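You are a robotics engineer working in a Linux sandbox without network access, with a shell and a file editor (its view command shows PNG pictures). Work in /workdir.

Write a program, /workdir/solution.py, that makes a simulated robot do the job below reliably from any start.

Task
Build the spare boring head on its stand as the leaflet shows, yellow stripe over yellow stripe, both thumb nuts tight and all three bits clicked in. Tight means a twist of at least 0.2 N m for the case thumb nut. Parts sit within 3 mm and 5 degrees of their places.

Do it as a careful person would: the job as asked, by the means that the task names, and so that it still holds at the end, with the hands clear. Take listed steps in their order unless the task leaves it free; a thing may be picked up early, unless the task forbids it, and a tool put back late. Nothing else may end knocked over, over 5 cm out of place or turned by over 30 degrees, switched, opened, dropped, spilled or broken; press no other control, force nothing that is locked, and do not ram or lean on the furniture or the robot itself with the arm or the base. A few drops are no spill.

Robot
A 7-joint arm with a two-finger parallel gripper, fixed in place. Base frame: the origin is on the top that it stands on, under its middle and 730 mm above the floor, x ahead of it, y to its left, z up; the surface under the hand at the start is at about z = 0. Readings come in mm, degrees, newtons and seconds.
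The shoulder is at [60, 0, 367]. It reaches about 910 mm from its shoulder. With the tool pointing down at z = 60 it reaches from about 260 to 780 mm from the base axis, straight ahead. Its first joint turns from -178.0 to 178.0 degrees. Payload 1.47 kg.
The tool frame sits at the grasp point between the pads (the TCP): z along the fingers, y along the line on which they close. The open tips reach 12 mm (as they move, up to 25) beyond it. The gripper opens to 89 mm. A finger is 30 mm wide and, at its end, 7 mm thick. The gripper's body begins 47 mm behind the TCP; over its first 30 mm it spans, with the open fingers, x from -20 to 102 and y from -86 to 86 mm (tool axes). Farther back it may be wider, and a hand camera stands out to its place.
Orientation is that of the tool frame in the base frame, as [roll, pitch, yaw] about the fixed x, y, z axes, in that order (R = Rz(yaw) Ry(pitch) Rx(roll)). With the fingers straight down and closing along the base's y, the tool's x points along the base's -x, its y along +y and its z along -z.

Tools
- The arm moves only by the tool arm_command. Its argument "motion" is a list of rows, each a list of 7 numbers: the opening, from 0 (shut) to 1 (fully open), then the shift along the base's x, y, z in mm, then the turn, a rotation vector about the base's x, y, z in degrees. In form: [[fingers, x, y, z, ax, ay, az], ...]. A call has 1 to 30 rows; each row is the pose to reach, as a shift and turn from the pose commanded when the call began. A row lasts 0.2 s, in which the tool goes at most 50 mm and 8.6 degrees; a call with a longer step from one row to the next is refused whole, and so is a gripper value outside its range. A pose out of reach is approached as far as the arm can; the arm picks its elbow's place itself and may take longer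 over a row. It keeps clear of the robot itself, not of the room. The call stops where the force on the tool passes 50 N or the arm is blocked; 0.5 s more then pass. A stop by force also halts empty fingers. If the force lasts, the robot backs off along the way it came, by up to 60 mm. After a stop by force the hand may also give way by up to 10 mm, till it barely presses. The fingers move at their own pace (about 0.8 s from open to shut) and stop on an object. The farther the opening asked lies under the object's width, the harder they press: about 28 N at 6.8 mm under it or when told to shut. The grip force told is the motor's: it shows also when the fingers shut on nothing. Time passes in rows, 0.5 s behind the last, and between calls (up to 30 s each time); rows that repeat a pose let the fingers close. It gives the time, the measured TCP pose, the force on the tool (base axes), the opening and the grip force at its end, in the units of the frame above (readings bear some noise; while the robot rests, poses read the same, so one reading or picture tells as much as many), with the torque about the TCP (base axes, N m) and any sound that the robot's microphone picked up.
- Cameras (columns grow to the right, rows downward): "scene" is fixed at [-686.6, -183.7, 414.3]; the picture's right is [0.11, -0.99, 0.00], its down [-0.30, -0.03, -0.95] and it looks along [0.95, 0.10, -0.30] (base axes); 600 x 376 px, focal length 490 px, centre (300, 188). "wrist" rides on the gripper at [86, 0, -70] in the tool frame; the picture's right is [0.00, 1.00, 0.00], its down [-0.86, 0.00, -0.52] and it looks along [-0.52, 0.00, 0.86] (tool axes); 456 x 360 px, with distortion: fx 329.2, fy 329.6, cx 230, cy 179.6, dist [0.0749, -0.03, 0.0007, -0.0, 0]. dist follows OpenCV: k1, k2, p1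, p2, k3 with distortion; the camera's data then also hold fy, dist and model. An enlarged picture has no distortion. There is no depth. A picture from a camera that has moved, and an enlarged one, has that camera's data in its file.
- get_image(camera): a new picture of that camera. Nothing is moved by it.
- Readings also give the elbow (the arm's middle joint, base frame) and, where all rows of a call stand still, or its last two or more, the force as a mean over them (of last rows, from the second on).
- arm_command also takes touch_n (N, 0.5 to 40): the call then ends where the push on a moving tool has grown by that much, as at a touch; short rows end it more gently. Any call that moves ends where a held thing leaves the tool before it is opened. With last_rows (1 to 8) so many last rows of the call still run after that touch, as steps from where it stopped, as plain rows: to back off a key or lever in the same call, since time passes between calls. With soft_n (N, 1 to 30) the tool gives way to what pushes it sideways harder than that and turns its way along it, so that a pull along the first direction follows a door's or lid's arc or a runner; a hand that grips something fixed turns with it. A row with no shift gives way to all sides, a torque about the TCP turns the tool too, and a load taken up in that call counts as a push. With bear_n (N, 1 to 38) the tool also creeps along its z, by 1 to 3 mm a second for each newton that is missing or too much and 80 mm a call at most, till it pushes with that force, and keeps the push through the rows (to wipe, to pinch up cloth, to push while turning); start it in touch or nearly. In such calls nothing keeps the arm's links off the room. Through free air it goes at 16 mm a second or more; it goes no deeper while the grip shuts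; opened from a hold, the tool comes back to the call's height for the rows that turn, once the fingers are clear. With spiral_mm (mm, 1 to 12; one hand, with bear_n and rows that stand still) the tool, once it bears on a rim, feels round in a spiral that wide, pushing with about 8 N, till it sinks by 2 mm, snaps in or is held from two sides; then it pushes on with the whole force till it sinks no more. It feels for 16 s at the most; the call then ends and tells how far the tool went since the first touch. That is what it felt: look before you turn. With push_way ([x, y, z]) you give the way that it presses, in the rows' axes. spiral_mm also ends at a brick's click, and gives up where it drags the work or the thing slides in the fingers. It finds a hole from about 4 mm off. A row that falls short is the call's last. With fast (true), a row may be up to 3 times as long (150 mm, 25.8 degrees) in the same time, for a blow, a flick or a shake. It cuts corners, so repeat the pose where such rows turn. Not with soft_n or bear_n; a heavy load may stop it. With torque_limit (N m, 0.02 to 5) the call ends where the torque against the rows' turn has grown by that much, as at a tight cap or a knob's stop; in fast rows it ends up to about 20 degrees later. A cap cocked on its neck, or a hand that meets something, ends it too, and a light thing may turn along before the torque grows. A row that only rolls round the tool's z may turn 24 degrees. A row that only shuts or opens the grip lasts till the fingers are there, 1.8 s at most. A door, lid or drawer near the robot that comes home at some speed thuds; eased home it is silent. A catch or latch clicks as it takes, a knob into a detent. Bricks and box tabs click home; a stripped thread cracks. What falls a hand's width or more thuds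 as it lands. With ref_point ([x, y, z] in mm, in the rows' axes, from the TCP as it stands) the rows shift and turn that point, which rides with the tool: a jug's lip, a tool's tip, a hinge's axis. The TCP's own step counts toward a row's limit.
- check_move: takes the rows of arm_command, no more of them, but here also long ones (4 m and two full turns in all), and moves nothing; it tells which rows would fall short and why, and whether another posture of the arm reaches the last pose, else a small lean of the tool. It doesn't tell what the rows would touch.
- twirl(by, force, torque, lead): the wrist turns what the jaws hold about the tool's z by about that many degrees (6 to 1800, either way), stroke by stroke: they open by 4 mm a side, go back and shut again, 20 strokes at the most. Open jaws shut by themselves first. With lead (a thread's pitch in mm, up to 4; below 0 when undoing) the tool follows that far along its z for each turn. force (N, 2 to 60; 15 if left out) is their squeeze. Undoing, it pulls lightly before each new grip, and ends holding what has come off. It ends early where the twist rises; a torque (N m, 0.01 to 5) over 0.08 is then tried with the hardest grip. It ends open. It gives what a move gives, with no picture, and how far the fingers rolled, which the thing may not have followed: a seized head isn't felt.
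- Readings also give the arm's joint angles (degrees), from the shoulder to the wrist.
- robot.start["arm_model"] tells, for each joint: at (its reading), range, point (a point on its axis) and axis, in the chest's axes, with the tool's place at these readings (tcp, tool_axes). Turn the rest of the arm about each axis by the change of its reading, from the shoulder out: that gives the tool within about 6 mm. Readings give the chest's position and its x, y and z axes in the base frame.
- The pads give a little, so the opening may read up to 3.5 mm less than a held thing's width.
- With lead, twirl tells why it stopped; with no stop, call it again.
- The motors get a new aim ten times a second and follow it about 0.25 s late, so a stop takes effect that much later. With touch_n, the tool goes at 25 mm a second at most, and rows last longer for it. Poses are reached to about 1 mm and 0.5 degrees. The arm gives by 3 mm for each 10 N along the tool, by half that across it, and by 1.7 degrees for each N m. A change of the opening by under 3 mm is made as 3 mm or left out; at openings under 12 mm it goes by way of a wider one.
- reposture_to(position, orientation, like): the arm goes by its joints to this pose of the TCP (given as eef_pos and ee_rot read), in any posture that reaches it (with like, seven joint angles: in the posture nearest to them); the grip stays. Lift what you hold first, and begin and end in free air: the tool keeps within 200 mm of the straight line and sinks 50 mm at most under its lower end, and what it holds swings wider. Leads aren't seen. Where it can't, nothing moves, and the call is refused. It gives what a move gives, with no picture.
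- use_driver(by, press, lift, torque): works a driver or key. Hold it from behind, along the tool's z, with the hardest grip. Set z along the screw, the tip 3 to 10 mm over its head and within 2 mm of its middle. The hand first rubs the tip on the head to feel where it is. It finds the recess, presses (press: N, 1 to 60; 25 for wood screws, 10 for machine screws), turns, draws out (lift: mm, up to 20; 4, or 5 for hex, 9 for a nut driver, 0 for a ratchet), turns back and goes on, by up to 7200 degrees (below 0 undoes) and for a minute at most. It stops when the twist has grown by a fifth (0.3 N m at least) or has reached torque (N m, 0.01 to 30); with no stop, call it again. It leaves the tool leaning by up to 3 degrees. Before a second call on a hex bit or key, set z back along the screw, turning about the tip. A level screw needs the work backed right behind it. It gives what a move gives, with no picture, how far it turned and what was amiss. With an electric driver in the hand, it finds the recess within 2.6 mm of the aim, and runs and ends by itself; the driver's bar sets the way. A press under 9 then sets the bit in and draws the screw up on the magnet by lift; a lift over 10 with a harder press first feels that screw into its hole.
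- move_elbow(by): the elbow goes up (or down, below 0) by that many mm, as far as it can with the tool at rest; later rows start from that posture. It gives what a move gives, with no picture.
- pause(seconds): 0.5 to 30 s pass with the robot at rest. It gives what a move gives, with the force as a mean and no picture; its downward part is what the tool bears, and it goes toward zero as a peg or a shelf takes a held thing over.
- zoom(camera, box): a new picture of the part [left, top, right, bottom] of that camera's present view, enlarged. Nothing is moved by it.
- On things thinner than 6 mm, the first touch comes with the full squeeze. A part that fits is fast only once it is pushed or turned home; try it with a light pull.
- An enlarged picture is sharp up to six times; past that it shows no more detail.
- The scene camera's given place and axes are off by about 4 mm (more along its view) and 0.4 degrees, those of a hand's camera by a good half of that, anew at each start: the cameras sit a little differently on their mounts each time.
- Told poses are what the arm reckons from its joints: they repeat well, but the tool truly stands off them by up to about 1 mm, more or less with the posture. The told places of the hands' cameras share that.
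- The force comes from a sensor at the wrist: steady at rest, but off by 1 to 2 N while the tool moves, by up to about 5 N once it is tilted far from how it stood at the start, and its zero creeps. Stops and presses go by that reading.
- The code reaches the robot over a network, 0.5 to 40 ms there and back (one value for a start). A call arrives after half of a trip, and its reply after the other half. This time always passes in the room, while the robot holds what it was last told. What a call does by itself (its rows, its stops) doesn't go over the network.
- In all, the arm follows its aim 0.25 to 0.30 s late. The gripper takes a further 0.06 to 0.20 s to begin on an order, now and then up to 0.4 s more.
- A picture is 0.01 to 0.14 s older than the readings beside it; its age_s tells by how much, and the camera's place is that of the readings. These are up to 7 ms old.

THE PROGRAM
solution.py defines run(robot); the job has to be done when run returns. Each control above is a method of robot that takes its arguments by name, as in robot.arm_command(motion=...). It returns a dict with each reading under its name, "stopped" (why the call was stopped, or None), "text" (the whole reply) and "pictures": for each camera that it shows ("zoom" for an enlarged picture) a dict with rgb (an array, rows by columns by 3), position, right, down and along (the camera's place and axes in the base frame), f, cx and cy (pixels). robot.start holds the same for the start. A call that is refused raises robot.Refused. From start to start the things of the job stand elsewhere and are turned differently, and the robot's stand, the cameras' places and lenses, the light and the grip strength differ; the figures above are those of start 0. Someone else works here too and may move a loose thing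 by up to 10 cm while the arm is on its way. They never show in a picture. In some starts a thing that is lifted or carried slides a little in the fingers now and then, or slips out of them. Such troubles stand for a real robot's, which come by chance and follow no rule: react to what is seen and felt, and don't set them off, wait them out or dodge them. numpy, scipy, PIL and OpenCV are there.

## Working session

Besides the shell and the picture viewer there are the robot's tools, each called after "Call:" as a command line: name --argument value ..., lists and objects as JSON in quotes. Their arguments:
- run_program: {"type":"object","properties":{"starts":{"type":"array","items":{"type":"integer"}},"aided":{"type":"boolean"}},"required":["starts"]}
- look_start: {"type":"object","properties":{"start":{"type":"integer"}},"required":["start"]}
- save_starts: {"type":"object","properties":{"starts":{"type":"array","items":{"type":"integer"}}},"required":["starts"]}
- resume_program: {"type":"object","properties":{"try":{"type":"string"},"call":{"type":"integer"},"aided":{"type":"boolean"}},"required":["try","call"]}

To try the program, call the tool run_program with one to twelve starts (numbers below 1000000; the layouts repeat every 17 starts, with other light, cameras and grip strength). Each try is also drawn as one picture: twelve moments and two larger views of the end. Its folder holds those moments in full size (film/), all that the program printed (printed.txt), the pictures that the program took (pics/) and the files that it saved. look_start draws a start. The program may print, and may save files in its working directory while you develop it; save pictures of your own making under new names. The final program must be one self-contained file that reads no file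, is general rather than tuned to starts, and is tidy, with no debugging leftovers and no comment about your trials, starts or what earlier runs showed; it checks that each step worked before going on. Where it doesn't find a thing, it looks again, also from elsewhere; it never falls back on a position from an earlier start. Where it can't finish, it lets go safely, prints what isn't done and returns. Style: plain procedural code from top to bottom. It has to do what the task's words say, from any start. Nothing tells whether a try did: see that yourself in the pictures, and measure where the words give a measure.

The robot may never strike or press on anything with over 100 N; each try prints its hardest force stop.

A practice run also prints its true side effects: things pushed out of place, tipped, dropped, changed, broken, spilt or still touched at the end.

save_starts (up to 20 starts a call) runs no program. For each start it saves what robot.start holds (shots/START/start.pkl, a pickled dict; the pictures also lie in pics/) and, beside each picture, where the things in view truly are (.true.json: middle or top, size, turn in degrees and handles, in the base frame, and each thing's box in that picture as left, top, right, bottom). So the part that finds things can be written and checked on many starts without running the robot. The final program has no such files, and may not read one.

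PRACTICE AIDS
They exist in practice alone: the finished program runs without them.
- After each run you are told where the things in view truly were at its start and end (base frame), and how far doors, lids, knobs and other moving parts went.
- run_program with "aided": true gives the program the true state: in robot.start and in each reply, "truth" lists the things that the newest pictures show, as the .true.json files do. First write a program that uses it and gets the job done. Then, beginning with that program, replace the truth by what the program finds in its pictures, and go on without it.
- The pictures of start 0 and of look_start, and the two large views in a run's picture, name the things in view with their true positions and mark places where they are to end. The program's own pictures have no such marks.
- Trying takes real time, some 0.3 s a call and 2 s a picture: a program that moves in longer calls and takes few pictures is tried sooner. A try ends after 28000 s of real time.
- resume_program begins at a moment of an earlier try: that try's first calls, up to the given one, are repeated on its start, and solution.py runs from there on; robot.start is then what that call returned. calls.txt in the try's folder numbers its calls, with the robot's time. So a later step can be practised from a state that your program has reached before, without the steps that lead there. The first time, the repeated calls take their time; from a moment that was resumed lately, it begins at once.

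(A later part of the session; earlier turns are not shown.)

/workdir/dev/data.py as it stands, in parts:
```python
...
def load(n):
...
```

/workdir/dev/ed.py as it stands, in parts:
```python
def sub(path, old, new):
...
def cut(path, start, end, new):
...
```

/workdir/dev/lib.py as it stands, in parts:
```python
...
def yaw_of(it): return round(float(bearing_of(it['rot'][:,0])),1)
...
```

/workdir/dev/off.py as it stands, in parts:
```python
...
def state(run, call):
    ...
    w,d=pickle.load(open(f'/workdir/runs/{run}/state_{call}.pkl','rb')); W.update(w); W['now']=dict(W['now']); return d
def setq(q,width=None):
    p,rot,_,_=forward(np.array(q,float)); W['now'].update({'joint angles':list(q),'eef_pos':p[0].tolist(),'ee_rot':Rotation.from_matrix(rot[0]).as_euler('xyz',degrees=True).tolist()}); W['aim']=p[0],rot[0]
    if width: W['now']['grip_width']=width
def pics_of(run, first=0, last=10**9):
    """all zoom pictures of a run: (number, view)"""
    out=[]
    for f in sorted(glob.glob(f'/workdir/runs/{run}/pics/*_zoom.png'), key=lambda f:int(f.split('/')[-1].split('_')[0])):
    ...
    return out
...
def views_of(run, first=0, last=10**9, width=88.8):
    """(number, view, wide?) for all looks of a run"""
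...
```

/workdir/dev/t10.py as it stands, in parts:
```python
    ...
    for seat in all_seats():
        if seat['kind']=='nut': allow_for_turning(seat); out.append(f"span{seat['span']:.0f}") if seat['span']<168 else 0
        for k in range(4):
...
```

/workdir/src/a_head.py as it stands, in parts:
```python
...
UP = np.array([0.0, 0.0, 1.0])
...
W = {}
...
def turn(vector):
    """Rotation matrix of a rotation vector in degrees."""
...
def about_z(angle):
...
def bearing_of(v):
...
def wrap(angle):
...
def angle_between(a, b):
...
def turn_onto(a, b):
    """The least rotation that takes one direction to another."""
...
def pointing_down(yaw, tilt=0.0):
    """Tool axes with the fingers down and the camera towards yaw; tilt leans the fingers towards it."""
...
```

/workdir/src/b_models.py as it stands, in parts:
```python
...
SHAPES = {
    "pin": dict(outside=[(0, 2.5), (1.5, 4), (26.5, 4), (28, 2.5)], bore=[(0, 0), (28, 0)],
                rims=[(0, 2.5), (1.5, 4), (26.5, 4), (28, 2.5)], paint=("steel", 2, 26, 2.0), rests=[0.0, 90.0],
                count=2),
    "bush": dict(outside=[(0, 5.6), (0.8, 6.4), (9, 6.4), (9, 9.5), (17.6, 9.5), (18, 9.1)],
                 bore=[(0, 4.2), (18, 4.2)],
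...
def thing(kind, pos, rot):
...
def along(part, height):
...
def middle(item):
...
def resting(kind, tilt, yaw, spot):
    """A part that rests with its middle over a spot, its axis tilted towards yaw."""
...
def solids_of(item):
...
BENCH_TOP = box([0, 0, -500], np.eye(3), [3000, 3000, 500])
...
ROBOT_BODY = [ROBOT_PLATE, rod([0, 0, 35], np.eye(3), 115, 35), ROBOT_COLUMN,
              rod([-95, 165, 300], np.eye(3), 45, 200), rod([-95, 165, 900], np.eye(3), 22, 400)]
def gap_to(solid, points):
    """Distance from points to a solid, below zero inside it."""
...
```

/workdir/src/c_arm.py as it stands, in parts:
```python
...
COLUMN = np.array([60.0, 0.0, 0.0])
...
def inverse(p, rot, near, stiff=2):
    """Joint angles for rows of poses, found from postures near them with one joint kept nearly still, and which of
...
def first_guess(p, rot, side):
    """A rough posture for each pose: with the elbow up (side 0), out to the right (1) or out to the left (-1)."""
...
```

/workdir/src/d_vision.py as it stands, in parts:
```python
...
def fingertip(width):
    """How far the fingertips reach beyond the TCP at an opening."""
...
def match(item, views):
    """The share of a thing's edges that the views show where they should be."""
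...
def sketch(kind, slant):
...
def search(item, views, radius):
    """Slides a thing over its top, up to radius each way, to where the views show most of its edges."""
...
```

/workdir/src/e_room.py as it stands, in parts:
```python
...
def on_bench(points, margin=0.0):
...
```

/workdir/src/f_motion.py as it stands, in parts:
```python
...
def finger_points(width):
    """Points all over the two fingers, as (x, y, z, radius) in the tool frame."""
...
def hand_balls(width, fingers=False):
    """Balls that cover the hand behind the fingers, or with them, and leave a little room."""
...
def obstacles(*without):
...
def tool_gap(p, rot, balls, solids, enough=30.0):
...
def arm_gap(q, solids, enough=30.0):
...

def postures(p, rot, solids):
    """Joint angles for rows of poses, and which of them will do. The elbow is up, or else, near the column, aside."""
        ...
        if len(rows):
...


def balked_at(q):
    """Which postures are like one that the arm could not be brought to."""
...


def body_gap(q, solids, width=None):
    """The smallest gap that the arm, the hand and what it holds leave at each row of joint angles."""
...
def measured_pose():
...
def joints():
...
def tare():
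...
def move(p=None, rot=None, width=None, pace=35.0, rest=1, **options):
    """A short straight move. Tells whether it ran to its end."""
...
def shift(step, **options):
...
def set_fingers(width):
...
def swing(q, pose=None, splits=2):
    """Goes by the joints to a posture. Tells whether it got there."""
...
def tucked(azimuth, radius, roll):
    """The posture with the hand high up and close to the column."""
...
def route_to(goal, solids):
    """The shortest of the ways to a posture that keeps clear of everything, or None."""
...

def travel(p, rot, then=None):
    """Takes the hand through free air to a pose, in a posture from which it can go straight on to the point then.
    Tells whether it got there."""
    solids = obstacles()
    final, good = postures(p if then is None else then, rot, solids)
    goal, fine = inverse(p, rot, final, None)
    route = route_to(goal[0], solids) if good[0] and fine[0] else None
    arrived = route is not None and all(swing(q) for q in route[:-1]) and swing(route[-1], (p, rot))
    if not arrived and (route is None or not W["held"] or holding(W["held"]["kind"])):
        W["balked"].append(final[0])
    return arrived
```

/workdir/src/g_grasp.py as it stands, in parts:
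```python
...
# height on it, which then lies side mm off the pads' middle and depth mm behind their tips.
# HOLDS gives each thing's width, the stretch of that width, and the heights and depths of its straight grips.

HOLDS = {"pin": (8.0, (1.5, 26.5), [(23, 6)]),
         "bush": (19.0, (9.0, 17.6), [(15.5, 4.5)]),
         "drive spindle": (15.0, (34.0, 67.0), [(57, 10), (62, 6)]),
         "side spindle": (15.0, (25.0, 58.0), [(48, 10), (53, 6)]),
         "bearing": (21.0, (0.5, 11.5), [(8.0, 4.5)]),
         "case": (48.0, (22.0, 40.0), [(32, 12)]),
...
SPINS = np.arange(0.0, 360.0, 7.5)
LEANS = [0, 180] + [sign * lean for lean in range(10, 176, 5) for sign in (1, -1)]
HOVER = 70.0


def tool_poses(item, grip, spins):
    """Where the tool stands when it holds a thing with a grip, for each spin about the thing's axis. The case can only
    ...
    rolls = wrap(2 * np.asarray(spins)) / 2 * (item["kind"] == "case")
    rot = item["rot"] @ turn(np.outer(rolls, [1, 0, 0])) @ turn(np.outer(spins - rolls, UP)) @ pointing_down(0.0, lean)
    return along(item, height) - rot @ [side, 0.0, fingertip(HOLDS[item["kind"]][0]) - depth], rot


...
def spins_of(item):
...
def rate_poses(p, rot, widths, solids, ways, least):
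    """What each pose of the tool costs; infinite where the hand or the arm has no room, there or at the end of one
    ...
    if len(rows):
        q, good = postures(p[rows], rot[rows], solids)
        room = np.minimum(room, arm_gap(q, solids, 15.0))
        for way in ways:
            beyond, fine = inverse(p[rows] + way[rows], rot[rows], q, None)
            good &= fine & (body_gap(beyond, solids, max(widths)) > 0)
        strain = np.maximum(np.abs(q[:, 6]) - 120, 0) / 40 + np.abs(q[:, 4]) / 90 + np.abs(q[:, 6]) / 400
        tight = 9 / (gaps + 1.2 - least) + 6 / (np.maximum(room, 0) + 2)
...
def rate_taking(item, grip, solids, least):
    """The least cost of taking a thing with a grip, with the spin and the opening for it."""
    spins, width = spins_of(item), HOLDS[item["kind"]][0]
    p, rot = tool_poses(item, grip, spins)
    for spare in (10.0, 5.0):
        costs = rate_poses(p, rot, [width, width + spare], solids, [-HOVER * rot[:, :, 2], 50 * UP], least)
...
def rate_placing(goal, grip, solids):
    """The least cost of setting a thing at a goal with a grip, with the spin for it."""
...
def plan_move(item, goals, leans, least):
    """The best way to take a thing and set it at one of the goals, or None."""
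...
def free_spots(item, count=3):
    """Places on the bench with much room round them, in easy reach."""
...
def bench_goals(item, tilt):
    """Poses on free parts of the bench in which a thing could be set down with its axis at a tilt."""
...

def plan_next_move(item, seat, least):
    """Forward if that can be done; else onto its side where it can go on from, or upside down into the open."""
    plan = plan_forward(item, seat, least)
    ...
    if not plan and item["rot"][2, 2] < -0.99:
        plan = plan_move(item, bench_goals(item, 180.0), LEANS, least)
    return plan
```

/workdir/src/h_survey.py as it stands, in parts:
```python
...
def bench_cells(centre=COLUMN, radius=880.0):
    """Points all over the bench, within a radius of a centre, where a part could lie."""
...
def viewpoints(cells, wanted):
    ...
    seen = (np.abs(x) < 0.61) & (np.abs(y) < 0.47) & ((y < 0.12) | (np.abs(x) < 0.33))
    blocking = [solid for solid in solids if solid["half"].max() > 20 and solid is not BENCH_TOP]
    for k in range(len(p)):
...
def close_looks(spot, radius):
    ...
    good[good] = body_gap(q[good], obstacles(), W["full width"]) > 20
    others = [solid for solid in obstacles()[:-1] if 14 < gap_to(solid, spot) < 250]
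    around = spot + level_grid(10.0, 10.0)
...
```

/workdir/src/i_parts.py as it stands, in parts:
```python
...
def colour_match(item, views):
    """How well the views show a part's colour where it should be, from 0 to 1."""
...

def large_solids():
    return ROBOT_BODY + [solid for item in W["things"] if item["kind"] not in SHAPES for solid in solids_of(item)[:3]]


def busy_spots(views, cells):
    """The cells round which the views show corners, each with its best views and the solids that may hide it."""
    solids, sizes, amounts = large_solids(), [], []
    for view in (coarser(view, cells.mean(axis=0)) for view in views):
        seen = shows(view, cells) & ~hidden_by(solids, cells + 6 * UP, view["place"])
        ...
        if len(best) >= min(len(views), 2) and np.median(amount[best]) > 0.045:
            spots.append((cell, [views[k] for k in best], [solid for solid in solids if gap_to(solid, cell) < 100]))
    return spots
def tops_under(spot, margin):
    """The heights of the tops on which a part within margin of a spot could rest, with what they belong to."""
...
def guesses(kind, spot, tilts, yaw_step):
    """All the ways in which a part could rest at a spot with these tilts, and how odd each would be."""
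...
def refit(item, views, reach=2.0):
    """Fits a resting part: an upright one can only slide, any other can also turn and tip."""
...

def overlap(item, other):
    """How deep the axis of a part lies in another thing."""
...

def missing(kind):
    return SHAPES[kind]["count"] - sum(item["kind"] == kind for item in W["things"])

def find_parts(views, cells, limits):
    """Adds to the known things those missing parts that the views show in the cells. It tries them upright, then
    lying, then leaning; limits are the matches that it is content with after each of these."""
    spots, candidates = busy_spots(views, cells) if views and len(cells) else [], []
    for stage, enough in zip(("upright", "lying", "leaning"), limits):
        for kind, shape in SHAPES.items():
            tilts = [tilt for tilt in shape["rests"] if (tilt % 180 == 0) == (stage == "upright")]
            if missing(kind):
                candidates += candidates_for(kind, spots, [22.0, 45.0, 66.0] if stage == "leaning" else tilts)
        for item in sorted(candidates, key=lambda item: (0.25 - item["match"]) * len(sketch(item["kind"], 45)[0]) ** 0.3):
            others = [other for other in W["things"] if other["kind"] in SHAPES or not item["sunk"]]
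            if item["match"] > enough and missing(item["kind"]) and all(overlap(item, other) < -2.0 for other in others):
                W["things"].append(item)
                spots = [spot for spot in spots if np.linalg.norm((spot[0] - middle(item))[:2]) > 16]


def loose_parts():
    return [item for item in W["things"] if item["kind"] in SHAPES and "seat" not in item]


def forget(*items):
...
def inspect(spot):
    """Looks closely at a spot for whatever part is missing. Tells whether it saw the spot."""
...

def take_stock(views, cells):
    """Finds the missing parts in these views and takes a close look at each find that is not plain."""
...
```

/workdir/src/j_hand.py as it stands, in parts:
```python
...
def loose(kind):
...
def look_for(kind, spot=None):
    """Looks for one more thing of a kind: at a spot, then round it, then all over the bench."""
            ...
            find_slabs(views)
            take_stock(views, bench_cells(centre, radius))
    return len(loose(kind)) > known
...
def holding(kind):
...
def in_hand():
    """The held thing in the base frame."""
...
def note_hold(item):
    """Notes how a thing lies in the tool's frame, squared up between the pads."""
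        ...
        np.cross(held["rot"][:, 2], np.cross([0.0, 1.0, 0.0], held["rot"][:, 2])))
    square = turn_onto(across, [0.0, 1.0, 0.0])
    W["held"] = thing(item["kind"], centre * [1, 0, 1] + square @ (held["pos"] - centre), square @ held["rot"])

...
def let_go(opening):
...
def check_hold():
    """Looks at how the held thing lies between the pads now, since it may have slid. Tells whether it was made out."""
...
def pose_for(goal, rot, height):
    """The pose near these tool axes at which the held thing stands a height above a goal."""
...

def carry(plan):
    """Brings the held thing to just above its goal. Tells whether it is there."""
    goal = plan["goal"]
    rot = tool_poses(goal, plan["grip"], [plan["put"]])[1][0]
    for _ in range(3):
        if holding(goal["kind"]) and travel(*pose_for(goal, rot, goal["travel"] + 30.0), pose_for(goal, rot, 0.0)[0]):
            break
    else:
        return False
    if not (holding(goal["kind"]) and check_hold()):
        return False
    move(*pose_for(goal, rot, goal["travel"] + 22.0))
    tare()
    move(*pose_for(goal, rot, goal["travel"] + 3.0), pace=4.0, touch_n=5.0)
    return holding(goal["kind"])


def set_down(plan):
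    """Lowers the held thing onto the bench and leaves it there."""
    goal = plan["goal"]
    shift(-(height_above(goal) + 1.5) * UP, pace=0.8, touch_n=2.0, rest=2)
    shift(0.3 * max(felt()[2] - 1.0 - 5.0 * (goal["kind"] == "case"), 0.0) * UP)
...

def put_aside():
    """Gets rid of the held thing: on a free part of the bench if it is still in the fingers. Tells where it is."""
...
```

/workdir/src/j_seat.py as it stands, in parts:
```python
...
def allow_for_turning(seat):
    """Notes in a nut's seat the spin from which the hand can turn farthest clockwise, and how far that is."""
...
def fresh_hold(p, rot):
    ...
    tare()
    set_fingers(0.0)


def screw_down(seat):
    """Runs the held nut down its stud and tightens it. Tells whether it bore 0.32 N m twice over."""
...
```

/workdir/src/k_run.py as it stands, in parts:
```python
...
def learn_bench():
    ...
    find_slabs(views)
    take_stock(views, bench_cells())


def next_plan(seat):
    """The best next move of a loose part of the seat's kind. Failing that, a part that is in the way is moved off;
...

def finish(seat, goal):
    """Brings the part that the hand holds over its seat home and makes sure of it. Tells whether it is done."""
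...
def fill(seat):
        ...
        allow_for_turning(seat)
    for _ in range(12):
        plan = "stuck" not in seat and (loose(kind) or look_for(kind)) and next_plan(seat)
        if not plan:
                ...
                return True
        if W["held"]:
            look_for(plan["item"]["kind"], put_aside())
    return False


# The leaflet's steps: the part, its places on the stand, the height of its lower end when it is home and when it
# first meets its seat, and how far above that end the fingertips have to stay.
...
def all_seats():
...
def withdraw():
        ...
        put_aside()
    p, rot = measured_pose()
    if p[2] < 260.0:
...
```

```bash
cd /workdir && cat > /tmp/a.py <<'EOF'
exec(open('/workdir/dev/off.py').read())
state('041_start9',601)
seat=all_seats()[8]; print(seat['kind'],seat['pos']); W['things'].append(seat)
kind='bearing'; height=21.
width = 15.6
top = along(seat, SHAPES[kind]["length"]); home = top + fingertip(width) * UP
others = obstacles(*[item for item in W["things"][1:] if np.linalg.norm((item["pos"] - seat["pos"])[:2]) < 4])
yaws = bearing_of(seat["rot"][:, 0]) + SPINS
rot = np.array([pointing_down(yaw) for yaw in yaws]); p=np.tile(home + 0.5 * UP, (len(rot), 1))
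fg=tool_gap(p+1.5*UP,rot,finger_points(width),others[:-1],8.)
hg=tool_gap(p,rot,hand_balls(width),others,15.)
q,good=postures(p,rot,others)
for k in range(48): 
    if fg[k]>-1: print(SPINS[k],round(fg[k],1),round(hg[k],1),good[k],q[k].round())
print(np.round(W['balked']))
EOF
python3 /tmp/a.py; sed -n '1,400p' runs/041_start9/printed.txt | head -20
```

```text
bearing [ 255.44 -113.45   76.  ]
0.0 1.7 15.0 True [-30. -15.   0. 178.   0.  18. -76.]
7.5 0.6 15.0 True [-30. -15.   0. 178.   0.  18. -83.]
15.0 -0.9 15.0 True [-30. -15.   0. 178.   0.  18. -91.]
165.0 -0.9 15.0 True [-30. -15.   0. 178.   0.  18. 119.]
172.5 0.6 15.0 True [-30. -15.   0. 178.   0.  18. 112.]
180.0 1.7 15.0 True [-30. -15.   0. 178.   0.  18. 104.]
187.5 0.6 15.0 True [-30. -15.   0. 178.   0.  18.  97.]
195.0 -0.9 15.0 True [-30. -15.   0. 178.   0.  18.  89.]
345.0 -0.9 15.0 True [-30. -15.   0. 178.   0.  18. -61.]
352.5 0.6 15.0 True [-30. -15.   0. 178.   0.  18. -68.]
[[-93. -70.  93. 170.  90.  70.  82.]]
Not done: bearing, bearing, bearing, case, nut, nut, drill, drill, cup bit
```

```bash
cd /workdir && git init -q 2>/dev/null; git add -A src dev >/dev/null 2>&1; git commit -qm "before robustness pass" >/dev/null 2>&1; cat > /tmp/e.py <<'EOF'
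import sys; sys.path.insert(0,'dev'); from ed import *
F='src/f_motion.py'
cut(F,'def postures(','def balked_at(','''def postures(p, rot, solids, steps=()):
    """Joint angles for rows of poses, and which of them will do, also for going straight on by each of the steps.
    The elbow is up, or else, with the fingers down near the column, aside."""
    p, rot = np.atleast_2d(p), np.reshape(rot, (-1, 3, 3))
    q, good = np.zeros((len(p), 7)), np.zeros(len(p), bool)
    cramped = (np.linalg.norm((p - COLUMN)[:, :2], axis=1) < 330) & (rot[:, 2, 2] < -0.9)
    for side in (0, 1, -1):
        rows = np.flatnonzero(~good & ((side == 0) | cramped))
        if len(rows):
            found, _ = inverse(p[rows], rot[rows], first_guess(p[rows], rot[rows], side), 1 if side else 2)
            found[:, ::2] = wrap(found[:, ::2])
            found, fine = inverse(p[rows], rot[rows], found, 1 if side else 2)
            fine &= (np.abs(found[:, [1, 5]]).max(axis=1) > 14.0) & (np.abs(found[:, 4]) < 120.0)
            fine &= (arm_gap(found, solids) > 0) & ~balked_at(found)
            for step in steps:
                beyond, reached = inverse((p + step)[rows], rot[rows], found, None)
                fine &= reached & (arm_gap(beyond, solids) > 0)
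            q[rows], good[rows] = found, fine
    return q, good


''')
cut(F,'def travel(','\0END','''def travel(p, rot, then=None):
    """Takes the hand through free air to a pose, in a posture from which it can go straight on to the point then.
    Tells whether it got there."""
    solids, then = obstacles(), p if then is None else then
    for _ in range(2):
        final, good = postures(then, rot, solids, [p - then])
        if not good[0]:
            break
        route = route_to(inverse(p, rot, final, None)[0][0], solids)
        if route is not None and all(swing(q) for q in route[:-1]) and swing(route[-1], (p, rot)):
            return True
        if W["held"] and not holding():
            break
        W["balked"].append(final[0])
    return False
''') if False else None
s=open(F).read(); i=s.index('def travel(')
s=s[:i]+'''def travel(p, rot, then=None):
    """Takes the hand through free air to a pose, in a posture from which it can go straight on to the point then.
    Tells whether it got there."""
    solids, then = obstacles(), p if then is None else then
    for _ in range(2):
        final, good = postures(then, rot, solids, [p - then])
        if not good[0]:
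            break
        route = route_to(inverse(p, rot, final, None)[0][0], solids)
        if route is not None and all(swing(q) for q in route[:-1]) and swing(route[-1], (p, rot)):
            return True
        if W["held"] and not holding():
            break
        W["balked"].append(final[0])
    return False
'''
open(F,'w').write(s)
G='src/g_grasp.py'
sub(G,'''        q, good = postures(p[rows], rot[rows], solids)
        room = np.minimum(room, arm_gap(q, solids, 15.0))
        for way in ways:
            beyond, fine = inverse(p[rows] + way[rows], rot[rows], q, None)
            good &= fine & (body_gap(beyond, solids, max(widths)) > 0)
''','''        q, good = postures(p[rows], rot[rows], solids, [way[rows] for way in ways])
        room = np.minimum(room, arm_gap(q, solids, 15.0))
        for way in ways:
            good &= tool_gap(p[rows] + way[rows], rot[rows], np.vstack([hand_balls(max(widths), True)]), solids) > 0
'''.replace('np.vstack([hand_balls(max(widths), True)])','hand_balls(max(widths), True)'))
sub(G,'''# HOLDS gives each''','''# With the lean ENDWISE they take it by its two ends instead.
# HOLDS gives each''')
sub(G,'HOVER = 70.0\n','ENDWISE = 360.0\nHOVER = 70.0\n\n\ndef width_of(kind, grip):\n    return SHAPES[kind]["length"] if grip[0] == ENDWISE else HOLDS[kind][0]\n')
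sub(G,'''turn(np.outer(spins - rolls, UP)) @ pointing_down(0.0, lean)
    return along(item, height) - rot @ [side, 0.0, fingertip(HOLDS[item["kind"]][0]) - depth], rot''','''turn(np.outer(spins - rolls, UP))
    rot = rot @ (turn([90.0, 0.0, 0.0]) if lean == ENDWISE else pointing_down(0.0, lean))
    return along(item, height) - rot @ [side, 0.0, fingertip(width_of(item["kind"], grip)) - depth], rot''')
sub(G,'''    spins, width = spins_of(item), HOLDS[item["kind"]][0]
    p, rot = tool_poses(item, grip, spins)
    for spare''','''    spins, width = spins_of(item), width_of(item["kind"], grip)
    p, rot = tool_poses(item, grip, spins)
    for spare''')
sub(G,'''def plan_next_move(item, seat, least):
    """Forward if that can be done; else onto its side where it can go on from, or upside down into the open."""''','''def plan_drawing_out(item, least):
    """A way to take a lying part by its ends, so as to put it aside, or None."""
    solids, plans = obstacles(item), []
    for side in (0.0, 7.0, -7.0, 11.5, -11.5):
        grip = np.array([ENDWISE, SHAPES[item["kind"]]["length"] / 2, side, 2.4])
        for turned in (item["rot"], item["rot"] @ turn([180.0, 0.0, 0.0])):
            cost, take, opening = rate_taking(item, grip, solids, least)
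            plans.append(dict(cost=cost, item=item, grip=grip, take=take, opening=opening))
    return min((plan for plan in plans if np.isfinite(plan["cost"])), key=lambda plan: plan["cost"], default=None)


def plan_next_move(item, seat, least):
    """Forward if that can be done; else onto its side where it can go on from, or upside down into the open."""''')
EOF
python3 /tmp/e.py; cat dev/ed.py; grep -n "holding(" src/*.py
```

```text
def sub(path, old, new):
    path='/workdir/'+path; s=open(path).read(); assert s.count(old)==1, (path, old[:60], s.count(old)); open(path,'w').write(s.replace(old,new))
def cut(path, start, end, new):
    path='/workdir/'+path; s=open(path).read(); i=s.index(start); j=s.index(end,i+1) if end else len(s); open(path,'w').write(s[:i]+new+s[j:])
src/f_motion.py:234:        if W["held"] and not holding():
src/j_hand.py:39:def holding(kind):
src/j_hand.py:80:        if holding(item["kind"]):
src/j_hand.py:114:        if holding(item["kind"]):
src/j_hand.py:161:        if holding(goal["kind"]) and travel(*pose_for(goal, rot, goal["travel"] + 30.0), pose_for(goal, rot, 0.0)[0]):
src/j_hand.py:165:    if not (holding(goal["kind"]) and check_hold()):
src/j_hand.py:170:    return holding(goal["kind"])
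src/j_hand.py:189:    if holding(part["kind"]):
src/j_seat.py:45:    while idle < 3 and holding(kind) and height_above(goal) > 0.8 and not snapped():
src/j_seat.py:49:        if caught < 0.8 or not holding(kind):
src/j_seat.py:59:    return holding(kind) and height_above(goal) < rim
src/j_seat.py:179:        if not holding("nut"):
```

```bash
cd /workdir && cat > /tmp/e.py <<'EOF'
import sys,re; sys.path.insert(0,'dev'); from ed import *
G='src/g_grasp.py'; H='src/j_hand.py'; S='src/j_seat.py'; K='src/k_run.py'; P='src/i_parts.py'; V='src/h_survey.py'
sub(G,'# With the lean ENDWISE they','# With a lean of ENDWISE, either way, they')
sub(G,'ENDWISE = 360.0','ENDWISE = 270.0')
sub(G,'if grip[0] == ENDWISE','if abs(grip[0]) == ENDWISE')
sub(G,'(turn([90.0, 0.0, 0.0]) if lean == ENDWISE else','(turn([lean, 0.0, 0.0]) if abs(lean) == ENDWISE else')
cut(G,'def plan_drawing_out(','def plan_next_move(','''def plan_drawing_out(item, least):
    """A way to take a lying part by its ends, so as to put it aside, or None."""
    solids, plans = obstacles(item), []
    for lean, side in itertools.product((ENDWISE, -ENDWISE), (0.0, 7.0, -7.0, 11.5, -11.5)):
        grip = np.array([lean, SHAPES[item["kind"]]["length"] / 2, side, min(middle(item)[2] - 1.6, 7.0)])
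        cost, take, opening = rate_taking(item, grip, solids, least)
        plans += [dict(cost=cost, item=item, grip=grip, take=take, opening=opening)] * bool(np.isfinite(cost))
    return min(plans, key=lambda plan: plan["cost"], default=None)


''')
sub(G,'''    """Forward if that can be done; else onto its side where it can go on from, or upside down into the open."""''','''    """Forward if that can be done; else onto its side where it can go on from; else just into the open."""''')
sub(G,'''        plan = plan_move(item, bench_goals(item, 180.0), LEANS, least)
''','''        plan = plan_move(item, bench_goals(item, 180.0), LEANS, least)
    if not plan and item["kind"] in ("pin", "bush", "bearing", "nut") and abs(item["rot"][2, 2]) < 0.2:
        plan = plan_drawing_out(item, least)
''')
for f in (H,S):
    s=open(f).read(); s=re.sub(r'holding\((item\["kind"\]|goal\["kind"\]|part\["kind"\]|kind|"nut")\)','holding()',s); open(f,'w').write(s)
sub(H,'''def holding():
    return abs(W["now"]["grip_width"] - HOLDS[kind][0] + 0.7) < 3.0''','''def holding():
    return abs(W["now"]["grip_width"] - W["held width"] + 0.7) < 3.0''')
sub(H,'''        set_fingers(0.0)
        if holding():
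            note_hold(item)''','''        set_fingers(0.0)
        W["held width"] = width_of(item["kind"], grip)
        if holding():
            note_hold(item)''')
sub(H,'''    square = turn_onto(across, [0.0, 1.0, 0.0])
''','''    square = turn_onto(across, [0.0, 1.0, 0.0]) if abs(held["rot"][1, 2]) < 0.7 else np.eye(3)
''')
cut(H,'def carry(','def set_down(','''def carry(plan):
    """Brings the held thing to just above its goal. Tells whether it is there."""
    goal, spin = plan["goal"], plan["put"]
    for _ in range(3):
        rot = tool_poses(goal, plan["grip"], [spin])[1][0]
        if travel(*pose_for(goal, rot, goal["travel"] + 30.0), pose_for(goal, rot, 0.0)[0]):
            break
        cost, spin = rate_placing(goal, plan["grip"], obstacles())
        if np.isinf(cost) or not holding():
            return False
    else:
        return False
    if not (holding() and check_hold()):
        return False
    move(*pose_for(goal, rot, goal["travel"] + 22.0))
    tare()
    move(*pose_for(goal, rot, goal["travel"] + 3.0), pace=4.0, touch_n=5.0)
    return holding()


''')
cut(H,'def put_aside(',None,'''def put_aside(plan):
    """Gets rid of the held thing. If it is still in the fingers, it is set on a free part of the bench the way it
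    lay before, or else back where it came from. Tells where it is."""
    if holding():
        shift(40.0 * UP, pace=10.0)
        origin = middle(plan["item"])
        p, rot = (part[0] for part in tool_poses(plan["item"], plan["grip"], [plan["take"]]))
        for spot, yaw in [(spot, yaw) for yaw in (0, 90, -90, 180) for spot in free_spots(None)] + [(origin, 0)]:
            spin = about_z(bearing_of(spot - COLUMN) - bearing_of(origin - COLUMN) + yaw)
            low = np.r_[spot[:2], origin[2]] + spin @ (p - origin)
            if not holding() or travel(low + 50.0 * UP, spin @ rot, low):
                break
        for _ in range(8):
            if not (holding() and shift(-55.0 * UP, pace=2.0, touch_n=2.0)):
                break
    spot = np.r_[middle(in_hand())[:2], 12.0]
    if holding():
        let_go(W["held width"] + 8.0)
    W["held"] = None
    return spot
''')
cut(K,'def next_plan(','def finish(','''def plan_clearing(item, seat, least):
    """A move that takes a neighbour out of a part's way, if it is the neighbours that hinder; else None."""
    known, spot = W["things"], middle(item)
    near = [other for other in loose_parts() if other is not item and np.linalg.norm(middle(other) - spot) < 90]
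    forget(*near)
    helps = near and plan_next_move(item, seat, least)
    W["things"] = known
    for other in sorted(near, key=lambda other: np.linalg.norm(middle(other) - spot)) if helps else []:
        standing = other["rot"][2, 2] > 0.99 and other["kind"] != "drill"
        plan = plan_move(other, bench_goals(other, 0.0 if standing else SHAPES[other["kind"]]["lies"]), LEANS, least)
        if plan:
            return plan
    return None


def next_plan(seat):
    """The best next move of a loose part of the seat's kind. Failing that, a part that is in the way is moved off;
    failing that too, the fingers may brush past things."""
    parts = sorted(loose(seat["kind"]), key=lambda item: (item.get("troubles", 0), -round(item["rot"][2, 2], 1)))
    for least, planner, item in itertools.product((1.2, 0.0, -1.5), (plan_next_move, plan_clearing), parts):
        plan = planner(item, seat, least)
        if plan:
            return plan
    return None


''')
cut(K,'    for _ in range(12):\n        plan =','# The leaflet','''    for _ in range(16):
        if "stuck" in seat or not (loose(kind) or look_for(kind)):
            break
        plan = next_plan(seat)
        if not plan and not (kind in SHAPES and missing(kind) and look_for(kind)):
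            break
        if not (plan and take(plan)):
            continue
        W["heard"] = ""
        if "goal" in plan and carry(plan):
            if "seat" not in plan["goal"]:
                set_down(plan)
            elif finish(seat, plan["goal"]):
                return True
        if W["held"]:
            look_for(plan["item"]["kind"], put_aside(plan))
    return False


''')
sub(K,'''    if W["held"]:
        put_aside()
    p, rot = measured_pose()''','''    p, rot = measured_pose()''')
# vision
sub(P,'''def large_solids():
    return ROBOT_BODY + [solid for item in W["things"] if item["kind"] not in SHAPES for solid in solids_of(item)[:3]]


def busy_spots(views, cells):
    """The cells round which the views show corners, each with its best views and the solids that may hide it."""
    solids, sizes, amounts = large_solids(), [], []
''','''def busy_spots(views, cells):
    """The cells round which the views show corners, each with its best views and the solids that may hide it."""
    solids, sizes, amounts = ROBOT_BODY + [solid for item in W["things"] for solid in solids_of(item)[:3]], [], []
''')
sub(P,'[solid for solid in solids if gap_to(solid, cell) < 100]))','[solid for solid in solids if gap_to(solid, cell) < 45 + 55 * (solid["half"].max() > 20)]))')
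cut(P,'def overlap(','def missing(','''def has_room(item):
    """Whether the axis of a part keeps out of all the things that are known."""
    spine = np.array([along(item, share * SHAPES[item["kind"]]["length"]) for share in np.linspace(0.1, 0.9, 9)])
    others = [other for other in W["things"] if other["kind"] in SHAPES or not item["sunk"]]
    return all(gap_to(solid, spine).min() > 2.0 for other in others for solid in solids_of(other)
               if np.linalg.norm(other["pos"] - item["pos"]) < 320)


def candidates_for(kind, spots, tilts):
    """The likeliest places of a kind of part, each fitted and with its match."""
    rough = [(search(dict(guess, behind=solids), views[:3], 12.0), views) for spot, views, solids in spots
             for guess in guesses(kind, spot, tilts, 15 if len(spots) > 12 else 8)]
    rough = sorted(rough, key=lambda pair: pair[0]["odd"] - pair[0]["match"])[:900]
    rough = list(itertools.islice((pair for pair in rough if has_room(pair[0])), 120))
    found = []
    for score, item, views in sorted(((item["match"] * colour_match(item, views), item, views) for item, views in rough),
                                     key=lambda triple: triple[1]["odd"] - triple[0]):
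        near = [np.linalg.norm(middle(item) - middle(other)) < 12 for other in found]
        if score > 0.14 and sum(near) < 4 and len(found) < 8 + 4 * missing(kind):
            item = refit(item, views)
            score = (item["match"] + 1.3 * search(item, views, 1.5)["match"]) / 2 / SHAPES[kind].get("whole", 1.0)
            found.append(dict(item, match=score * colour_match(item, views) - item["odd"]))
    return found


''')
cut(P,'def find_parts(','def loose_parts(','''def find_parts(views, cells, limits):
    """Adds to the known things those missing parts that the views show in the cells. It tries them upright, then
    lying, then leaning; limits are the matches that it is content with after each of these. Gives the places
    where a part that is still missing might be, the likeliest first."""
    candidates = []
    for stage, enough in zip(("upright", "lying", "leaning"), limits):
        kinds = [kind for kind in SHAPES if missing(kind)]
        spots = busy_spots(views, cells) if kinds and views and len(cells) else []
        for kind in kinds:
            tilts = [tilt for tilt in SHAPES[kind]["rests"] if (tilt % 180 == 0) == (stage == "upright")]
            candidates += candidates_for(kind, spots, [22.0, 45.0, 66.0] if stage == "leaning" else tilts)
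        for item in sorted(candidates, key=lambda item: (0.25 - item["match"]) * len(sketch(item["kind"], 45)[0]) ** 0.3):
            if item["match"] > enough and missing(item["kind"]) and has_room(item):
                W["things"].append(item)
    return [middle(item) for item in sorted(candidates, key=lambda item: -item["match"])
            if missing(item["kind"]) and has_room(item)]


''')
cut(P,'def take_stock(',None,'''def take_stock(views, cells, hunches):
    """Finds the missing parts in these views and takes a close look at each find that is not plain. While parts
    are missing after that, it looks at up to so many other likely places."""
    for _ in range(6):
        places = find_parts(views, cells, (0.5, 0.42, 0.36))
        unsure = [item for item in loose_parts() if not item.get("sure") and (item["odd"] > 0 or item["match"] < 0.56)]
        for item in unsure:
            forget(item)
            if not inspect(middle(item)):
                W["things"].append(dict(item, sure=True))
            cells = cells[np.linalg.norm((cells - middle(item))[:, :2], axis=1) > 24]
        if not unsure:
            break
    for _ in range(hunches):
        if places and any(missing(kind) for kind in SHAPES):
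            inspect(places[0])
            places = [place for place in places if np.linalg.norm(place - places[0]) > 25]
''')
sub(H,'take_stock(views, bench_cells(centre, radius))','take_stock(views, bench_cells(centre, radius), 1 if radius < 200 else 6)')
sub(K,'take_stock(views, bench_cells())','take_stock(views, bench_cells(), 4)')
sub(V,'if solid["half"].max() > 20 and solid is not BENCH_TOP]','if solid["half"].max() > 9 and solid is not BENCH_TOP]')
sub(V,'if 14 < gap_to(solid, spot) < 250]','if 4 < gap_to(solid, spot) < 250]')
EOF
python3 /tmp/e.py; cat dev/t9.py | head -30; grep -n "overlap\|large_solids" src/*.py dev/w.py
```

```text
exec(open('/workdir/dev/data.py').read())
for n in map(int,sys.argv[1:]):
    sv,truth=room(n); t0=time.time(); c=bench_cells(); ns=len(busy_spots(sv,c)); find_parts(sv,c,(0.5,0.42,0.36))
    P=[p for p in W['things'] if p['kind'] in SHAPES]; T=[t for t in truth if t['kind'] in SHAPES]; bad=[]
    for p in P:
        tilt=angle_between(p['rot'][:,2],UP)
        t=[t for t in T if t['kind']==p['kind'] and np.linalg.norm(middle(p)-t['centre'])<3.5 and abs(tilt-t['tilt'])<6]
        if t: T.remove(t[0])
        else: bad.append(('FALSE',p['kind'],middle(p).round().tolist(),round(tilt),round(float(p['match']),2)))
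    print(n,ns,round(time.time()-t0),'s',[(p['kind'][:3],round(float(p['match']),2)) for p in sorted(P,key=lambda p:p['match'])[:3]],bad,[('MISS',t['kind'],t['centre'],t['tilt']) for t in T],flush=True)
    pickle.dump(W['things'],open(f'/tmp/things{n}.pkl','wb'))
```

```bash
cd /workdir && sed -i 's/find_parts(sv,c,(0.5,0.42,0.36))/pl=find_parts(sv,c,(0.5,0.42,0.36))/; s/for t in T\],flush=True/for t in T],[p.round().tolist() for p in pl[:4]],flush=True/' dev/t9.py && export OMP_NUM_THREADS=1 OPENBLAS_NUM_THREADS=1 && (timeout 570 python3 dev/t9.py 0 2 4 6 8 10 12 14 16 > /tmp/o1 2>&1 & timeout 570 python3 dev/t9.py 5 1 3 7 9 11 13 15 > /tmp/o2 2>&1; wait; cat /tmp/o1 /tmp/o2 | cut -c1-400)
```

```text
0 179 36 s [('pin', 0.47), ('dri', 0.56), ('bea', 0.57)] [('FALSE', 'bearing', [349.0, -169.0, 6.0], 180, 0.57)] [('MISS', 'bearing', [348.0, -170.0, 6.0], 0)] []
2 153 20 s [('pin', 0.46), ('bea', 0.51), ('pin', 0.52)] [] [] []
4 153 17 s [('sid', 0.63), ('cup', 0.65), ('dri', 0.67)] [] [] []
6 253 22 s [('pin', 0.53), ('dri', 0.57), ('bea', 0.59)] [('FALSE', 'drill', [195.0, 13.0, 34.0], 0, 0.62)] [] []
8 235 25 s [('cup', 0.57), ('sid', 0.61), ('dri', 0.61)] [('FALSE', 'drill', [333.0, -51.0, 34.0], 0, 0.61)] [] []
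10 213 43 s [('bus', 0.53), ('cup', 0.55), ('bea', 0.57)] [('FALSE', 'bush', [479.0, -315.0, 19.0], 19, 0.53)] [('MISS', 'bush', [476.0, -317.0, 19.0], 0)] []
12 210 30 s [('pin', 0.43), ('pin', 0.47), ('dri', 0.56)] [('FALSE', 'pin', [516.0, 126.0, 4.0], 90, 0.43)] [('MISS', 'pin', [211.0, 511.0, 9.0], 64)] []
14 174 17 s [('cup', 0.46), ('bea', 0.56), ('bea', 0.56)] [] [] []
16 252 21 s [('cup', 0.53), ('bea', 0.53), ('sid', 0.56)] [('FALSE', 'bearing', [370.0, 170.0, 6.0], 180, 0.59), ('FALSE', 'bearing', [369.0, 330.0, 6.0], 180, 0.53)] [('MISS', 'bearing', [368.0, 329.0, 6.0], 0), ('MISS', 'bearing', [369.0, 169.0, 6.0], 0)] []
5 173 29 s [('cup', 0.53), ('bus', 0.55), ('sid', 0.63)] [] [] []
1 232 30 s [('pin', 0.49), ('dri', 0.49), ('cup', 0.52)] [('FALSE', 'bearing', [483.0, -185.0, 6.0], 180, 0.53), ('FALSE', 'bearing', [381.0, -177.0, 6.0], 180, 0.52)] [('MISS', 'bearing', [483.0, -184.0, 6.0], 0), ('MISS', 'bearing', [381.0, -177.0, 6.0], 0)] []
3 258 25 s [('sid', 0.6), ('dri', 0.64), ('dri', 0.66)] [] [] []
7 250 24 s [('sid', 0.61), ('sid', 0.61), ('pin', 0.62)] [] [] []
9 236 63 s [('sid', 0.56), ('bea', 0.57), ('sid', 0.58)] [] [] []
11 134 15 s [('cup', 0.59), ('sid', 0.67), ('sid', 0.67)] [] [] []
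13 244 28 s [('sid', 0.62), ('cup', 0.63), ('pin', 0.64)] [] [] []
15 271 22 s [('cup', 0.52), ('dri', 0.64), ('bea', 0.65)] [] [] []
```

```bash
cd /workdir && cat > /tmp/a.py <<'EOF'
exec(open('/workdir/dev/off.py').read())
state('041_start12',206)
V=views_of('041_start12',0,210)
sv=[v for k,v,w in V if w and k>85]
spot=np.array([211,511,9.])
cl=[v for k,v,w in V if k in(203,205)]
for views,cells in ((sv,bench_cells()),(cl,bench_cells(spot+[5,8,0],33.))):
    spots=busy_spots(views,cells); print(len(spots),[(s[0][:2],len(s[1])) for s in spots if np.linalg.norm(s[0]-spot)<30])
    c=candidates_for('pin',spots,[22.,45.,66.])
    for it in c: print(middle(it),round(angle_between(it['rot'][:,2],UP)),yaw_of(it),round(it['match'],2),has_room(it))
    s=[s for s in spots if np.linalg.norm(s[0]-spot)<20]
    for s in s:
        g=dict(resting('pin',66,-90,s[0]*[1,1,0]),behind=s[2],odd=0,sunk=False); r=search(g,s[1][:3],12.); print('  true',middle(r),r['match'],has_room(r),colour_match(r,s[1]))
EOF
python3 /tmp/a.py
```

```text
197 [(array([214., 484.]), 4), (array([192., 506.]), 4), (array([214., 506.]), 4), (array([236., 506.]), 4), (array([192., 528.]), 4), (array([214., 528.]), 4)]
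[275.69 450.92  69.96] 24 29.0 0.28 True
[292.4  345.17  67.64] 45 -61.9 0.43 True
[212.11 507.74   8.92] 64 -80.0 0.46 True
[ 96.62 -54.05  11.62] 45 28.6 0.25 True
[-121.52  191.85    8.54] 66 -77.3 0.34 True
[ 96.45 -54.42  11.56] 45 -45.8 0.29 True
[292.23 340.24  67.49] 45 -62.2 0.41 True
[228.19 502.07   9.46] 64 -0.3 0.33 True
[275.77 450.89  69.75] 24 29.0 0.28 True
[291.04 344.98  64.79] 66 -77.7 0.4 True
[291.05 342.65  64.81] 66 -77.8 0.43 True
[211.48 510.35  10.3 ] 65 -87.5 0.41 True
  true [211.   510.5    8.74] 0.3123253493013972 True 1.0
  true [218.5  520.5    8.74] 0.26344884488448844 False 1.0
3 [(array([216., 497.]), 2), (array([216., 519.]), 2)]
[211.36 509.24   9.83] 64 -81.2 0.59 True
[227.85 501.3    8.1 ] 69 176.1 0.35 True
[211.36 509.23   9.83] 64 -82.5 0.59 True
[211.36 509.23   9.83] 64 -82.3 0.59 True
[220.56 506.78  23.68] 20 92.3 0.36 True
[220.73 506.9   24.05] 19 86.0 0.36 True
[216.34 507.9   23.99] 23 30.7 0.35 True
[220.82 519.57  13.79] 22 14.1 0.38 True
[222.93 507.05  24.39] 24 128.1 0.37 True
[211.32 505.87  10.39] 43 -61.2 0.3 True
[220.63 520.38  13.54] 22 4.9 0.36 True
[222.03 502.78  10.97] 48 170.2 0.35 True
  true [211.5  506.     8.74] 0.3387589928057554 True 1.0
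  true [211.5  508.5    8.74] 0.2979452054794521 True 1.0
```

```bash
cd /workdir && cat > dev/t13.py <<'EOF'
"""kinematic dry run: python3 dev/t13.py DROPS layouts..."""
exec(open('/workdir/dev/data.py').read())
src=open('/workdir/dev/off.py').read(); exec(src[src.index('def setq'):src.index('def pics_of')])
OUT=[]
def swing(q,pose=None,splits=2): setq(q); return True
def goto(p,rot):
    q,ok=inverse(p,rot,joints(),None); setq(q[0]); return ok[0]
def set_fingers(w): W['now']['grip_width']=w
def do(plan):
    item,grip=plan['item'],plan['grip']; p,rot=(x[0] for x in tool_poses(item,grip,[plan['take']])); set_fingers(plan['opening'])
    if not travel(p-HOVER*rot[:,2],rot,p): item['troubles']=item.get('troubles',0)+1; OUT.append('!take'); return False
    goto(p,rot); forget(item); W['held width']=width_of(item['kind'],grip); set_fingers(W['held width']-.7); note_hold(item); goto(p+50*UP,rot)
    if 'goal' not in plan:
        OUT.append('ends'); spot=free_spots(None)[0]; W['held']=None; W['things'].append(resting(item['kind'],90,bearing_of(item['rot'][:,2])+bearing_of(spot-COLUMN)-bearing_of(middle(item)-COLUMN),spot)); goto(p+120*UP,rot); return False
    goal,spin=plan['goal'],plan['put']
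    for _ in range(3):
        rot=tool_poses(goal,grip,[spin])[1][0]
        if travel(*pose_for(goal,rot,goal['travel']+30.),pose_for(goal,rot,0.)[0]): break
        OUT.append('!carry'); cost,spin=rate_placing(goal,grip,obstacles())
        if np.isinf(cost): W['held']=None; W['things'].append(item); return False
    p,rot=pose_for(goal,rot,0.); W['held']=None; goto(p,rot); goto(p-45*rot[:,2],rot); g=goal
    if abs(joints()[2])>40: OUT.append('side')
    if grip[0]!=0 and item['kind']!='cup bit' or 'seat' not in g or plan['cost']>16:
        OUT.append(f"{item['kind'][:4]}{angle_between(item['rot'][:,2],UP):.0f}>{'S' if 'seat' in g else 'B%.0f'%angle_between(g['rot'][:,2],UP)}:{grip[0]:.0f}c{plan['cost']:.0f}")
    if 'seat' in g: return True
    ax=g['rot'][:,2]; W['things'].append(resting(g['kind'],angle_between(ax,UP),bearing_of(ax),middle(g)*[1,1,0]) if g['kind'] in SHAPES else thing(g['kind'],g['pos'],g['rot']))
def can_press(seat):
    kind=seat['kind']; width={"bearing":15.6,"cup bit":12.0,"case":26.0}.get(kind,0.0); height=22. if kind=='bearing' else 4.
    home=along(seat,{"case":40.0,"cup bit":54.0}.get(kind) or SHAPES[kind]["length"])+fingertip(width)*UP
    others=obstacles(*[item for item in W["things"][1:] if np.linalg.norm((item["pos"]-seat["pos"])[:2])<4])
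    yaws=bearing_of(seat["rot"][:,0])+(np.array([0.0,180.0]) if kind=="case" else SPINS); rot=np.array([pointing_down(y) for y in yaws])
    costs=rate_poses(np.tile(home+0.5*UP,(len(rot),1)),rot,[width],others,[(height+45.0)*UP],0.3); set_fingers(width)
    return np.isfinite(costs.min()) and travel(home+(height+30)*UP,rot[costs.argmin()],home+.5*UP)
drops=int(sys.argv[1])
for n in map(int,sys.argv[2:]):
    rng=np.random.default_rng(n+100*drops)
    sv,truth=room(n); W['now']=dict(W['now']); W['things']=pickle.load(open(f'/tmp/things{n}.pkl','rb')); W['stand']=W['things'][0]; setq(tucked(0,330,0),88)
    for it in W['things']:
        if it['kind']=='bearing' and it['rot'][2,2]<0: it.update(resting('bearing',0,0,middle(it)*[1,1,0]+[0,0,it['pos'][2]-12]))
        if n==10 and it['kind']=='bush' and .5<it['rot'][2,2]<.99: it.update(resting('bush',0,0,[476,-317,10]))
        if n==12 and it['kind']=='pin' and it['pos'][0]>450: it.update(resting('pin',64,-85,[211,510,0]))
    OUT.clear(); t0=time.time()
    for seat in all_seats():
        kind=seat['kind']
        if kind=='nut': allow_for_turning(seat); OUT.append(f"span{seat['span']:.0f}") if seat['span']<168 else 0
        if drops and kind!='case':
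            old=loose(kind)[0]; forget(old)
            for k in range(99):
                spot=(middle(old)+rng.random()*(seat['pos']-middle(old))+rng.normal(0,60,3))*[1,1,0]; tops=tops_under(spot,14.)
                it=dict(resting(kind,rng.choice([t for t in SHAPES[kind]['rests'] if t>0]),rng.uniform(0,360),spot+[0,0,tops[0][0]]),sunk=False,troubles=-1)
                if len(tops)==1 and on_bench(spot[None],20)[0] and has_room(it) and min(gap_to(s,middle(it)) for s in obstacles()[:-1])>SHAPES[kind]['outside'][:,1].max(): break
            rest=loose(kind); forget(*rest); W['things'].append(it); hidden=[dict(r,seat=True) for r in rest]; W['things']+=hidden
            OUT.append(f"| {kind[:4]}@{spot[0]:.0f},{spot[1]:.0f},{tops[0][0]:.0f}")
        for k in range(8):
            pl=next_plan(seat)
            if not pl: OUT.append('NONE '+kind); forget(*loose(kind)[:1]); break
            if do(pl): break
        else: OUT.append('LOOP '+kind); forget(*loose(kind)[:1])
        if drops and kind!='case':
            for h in hidden: del h['seat']
        W['things'].append(seat)
        if not drops and kind!='nut' and not can_press(seat): OUT.append('NOPRESS '+kind)
    print(n,round(time.time()-t0),'s',' '.join(OUT),flush=True)
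EOF
export OMP_NUM_THREADS=1 OPENBLAS_NUM_THREADS=1; (timeout 570 python3 dev/t13.py 0 0 2 4 6 8 10 12 14 16 > /tmp/o1 2>&1 & timeout 570 python3 dev/t13.py 0 5 1 3 7 9 11 13 15 > /tmp/o2 2>&1; wait; cat /tmp/o1 /tmp/o2 | cut -c1-500)
```

```text
0 44 s pin0>S:-10c13 ends pin90>B90:-90c13 pin90>S:-40c20 side side side side97>B98:-95c17 side98>S:-50c17 side side side side
2 47 s bush0>B0:35c11 bear0>B0:-10c9 bear0>B0:-15c10 nut0>B0:10c7 nut0>B0:30c10 dril0>S:-15c11 dril0>S:-15c12 cup 73>S:-10c20
4 23 s side side side side side driv0>S:-20c8 side side bear0>B0:-10c9 !take !take side side side side nut0>B0:0c7 side side side side
6 41 s side bush180>B90:-130c32 bush90>B0:65c17 side !take !take !take bear0>B0:-10c9 nut0>B0:0c4 dril0>S:-20c12 dril0>S:-15c11
8 41 s bush0>B0:25c14 bear0>B0:-15c9
10 14 s driv0>S:15c7
12 82 s pin64>B90:-90c21 pin90>S:-50c21 nut0>B0:0c3 ends pin90>B90:-90c13 pin90>S:-35c15 bush0>B0:15c8 bush91>B90:100c19 bush90>B0:-35c16 bush0>B0:10c8 driv0>S:10c7
14 23 s side side side side side side side side side side side side side side side side
16 32 s pin0>S:-15c16 bush0>B0:-10c9 side nut0>B0:15c9
5 30 s side pin0>S:-15c14 side bush0>B0:-20c9 side driv0>B0:0c4 bush89>B0:65c17 side side side side side side
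1 37 s pin0>S:-10c12 bush0>B0:10c8 side side0>S:-20c9
3 48 s side bush180>B180:180c22 bush180>B90:-115c21 bush90>B0:-40c15 driv0>S:10c7 side0>S:-25c9 case0>S:-20c8 nut0>B0:30c10
7 27 s side side side side side side side side side side side side side side side side
9 36 s side side side side bush90>B90:-105c15 bush90>B0:-40c15 side side24>S:-10c9 bear0>B0:-15c11 side side side side
11 14 s bush180>B90:-115c21 bush90>B0:-40c15 cup 74>S:-65c20
13 22 s side bush72>B0:-20c11 side bear0>B0:-10c10 bear0>B0:-10c10
15 16 s side side side side side side side side side side side
```

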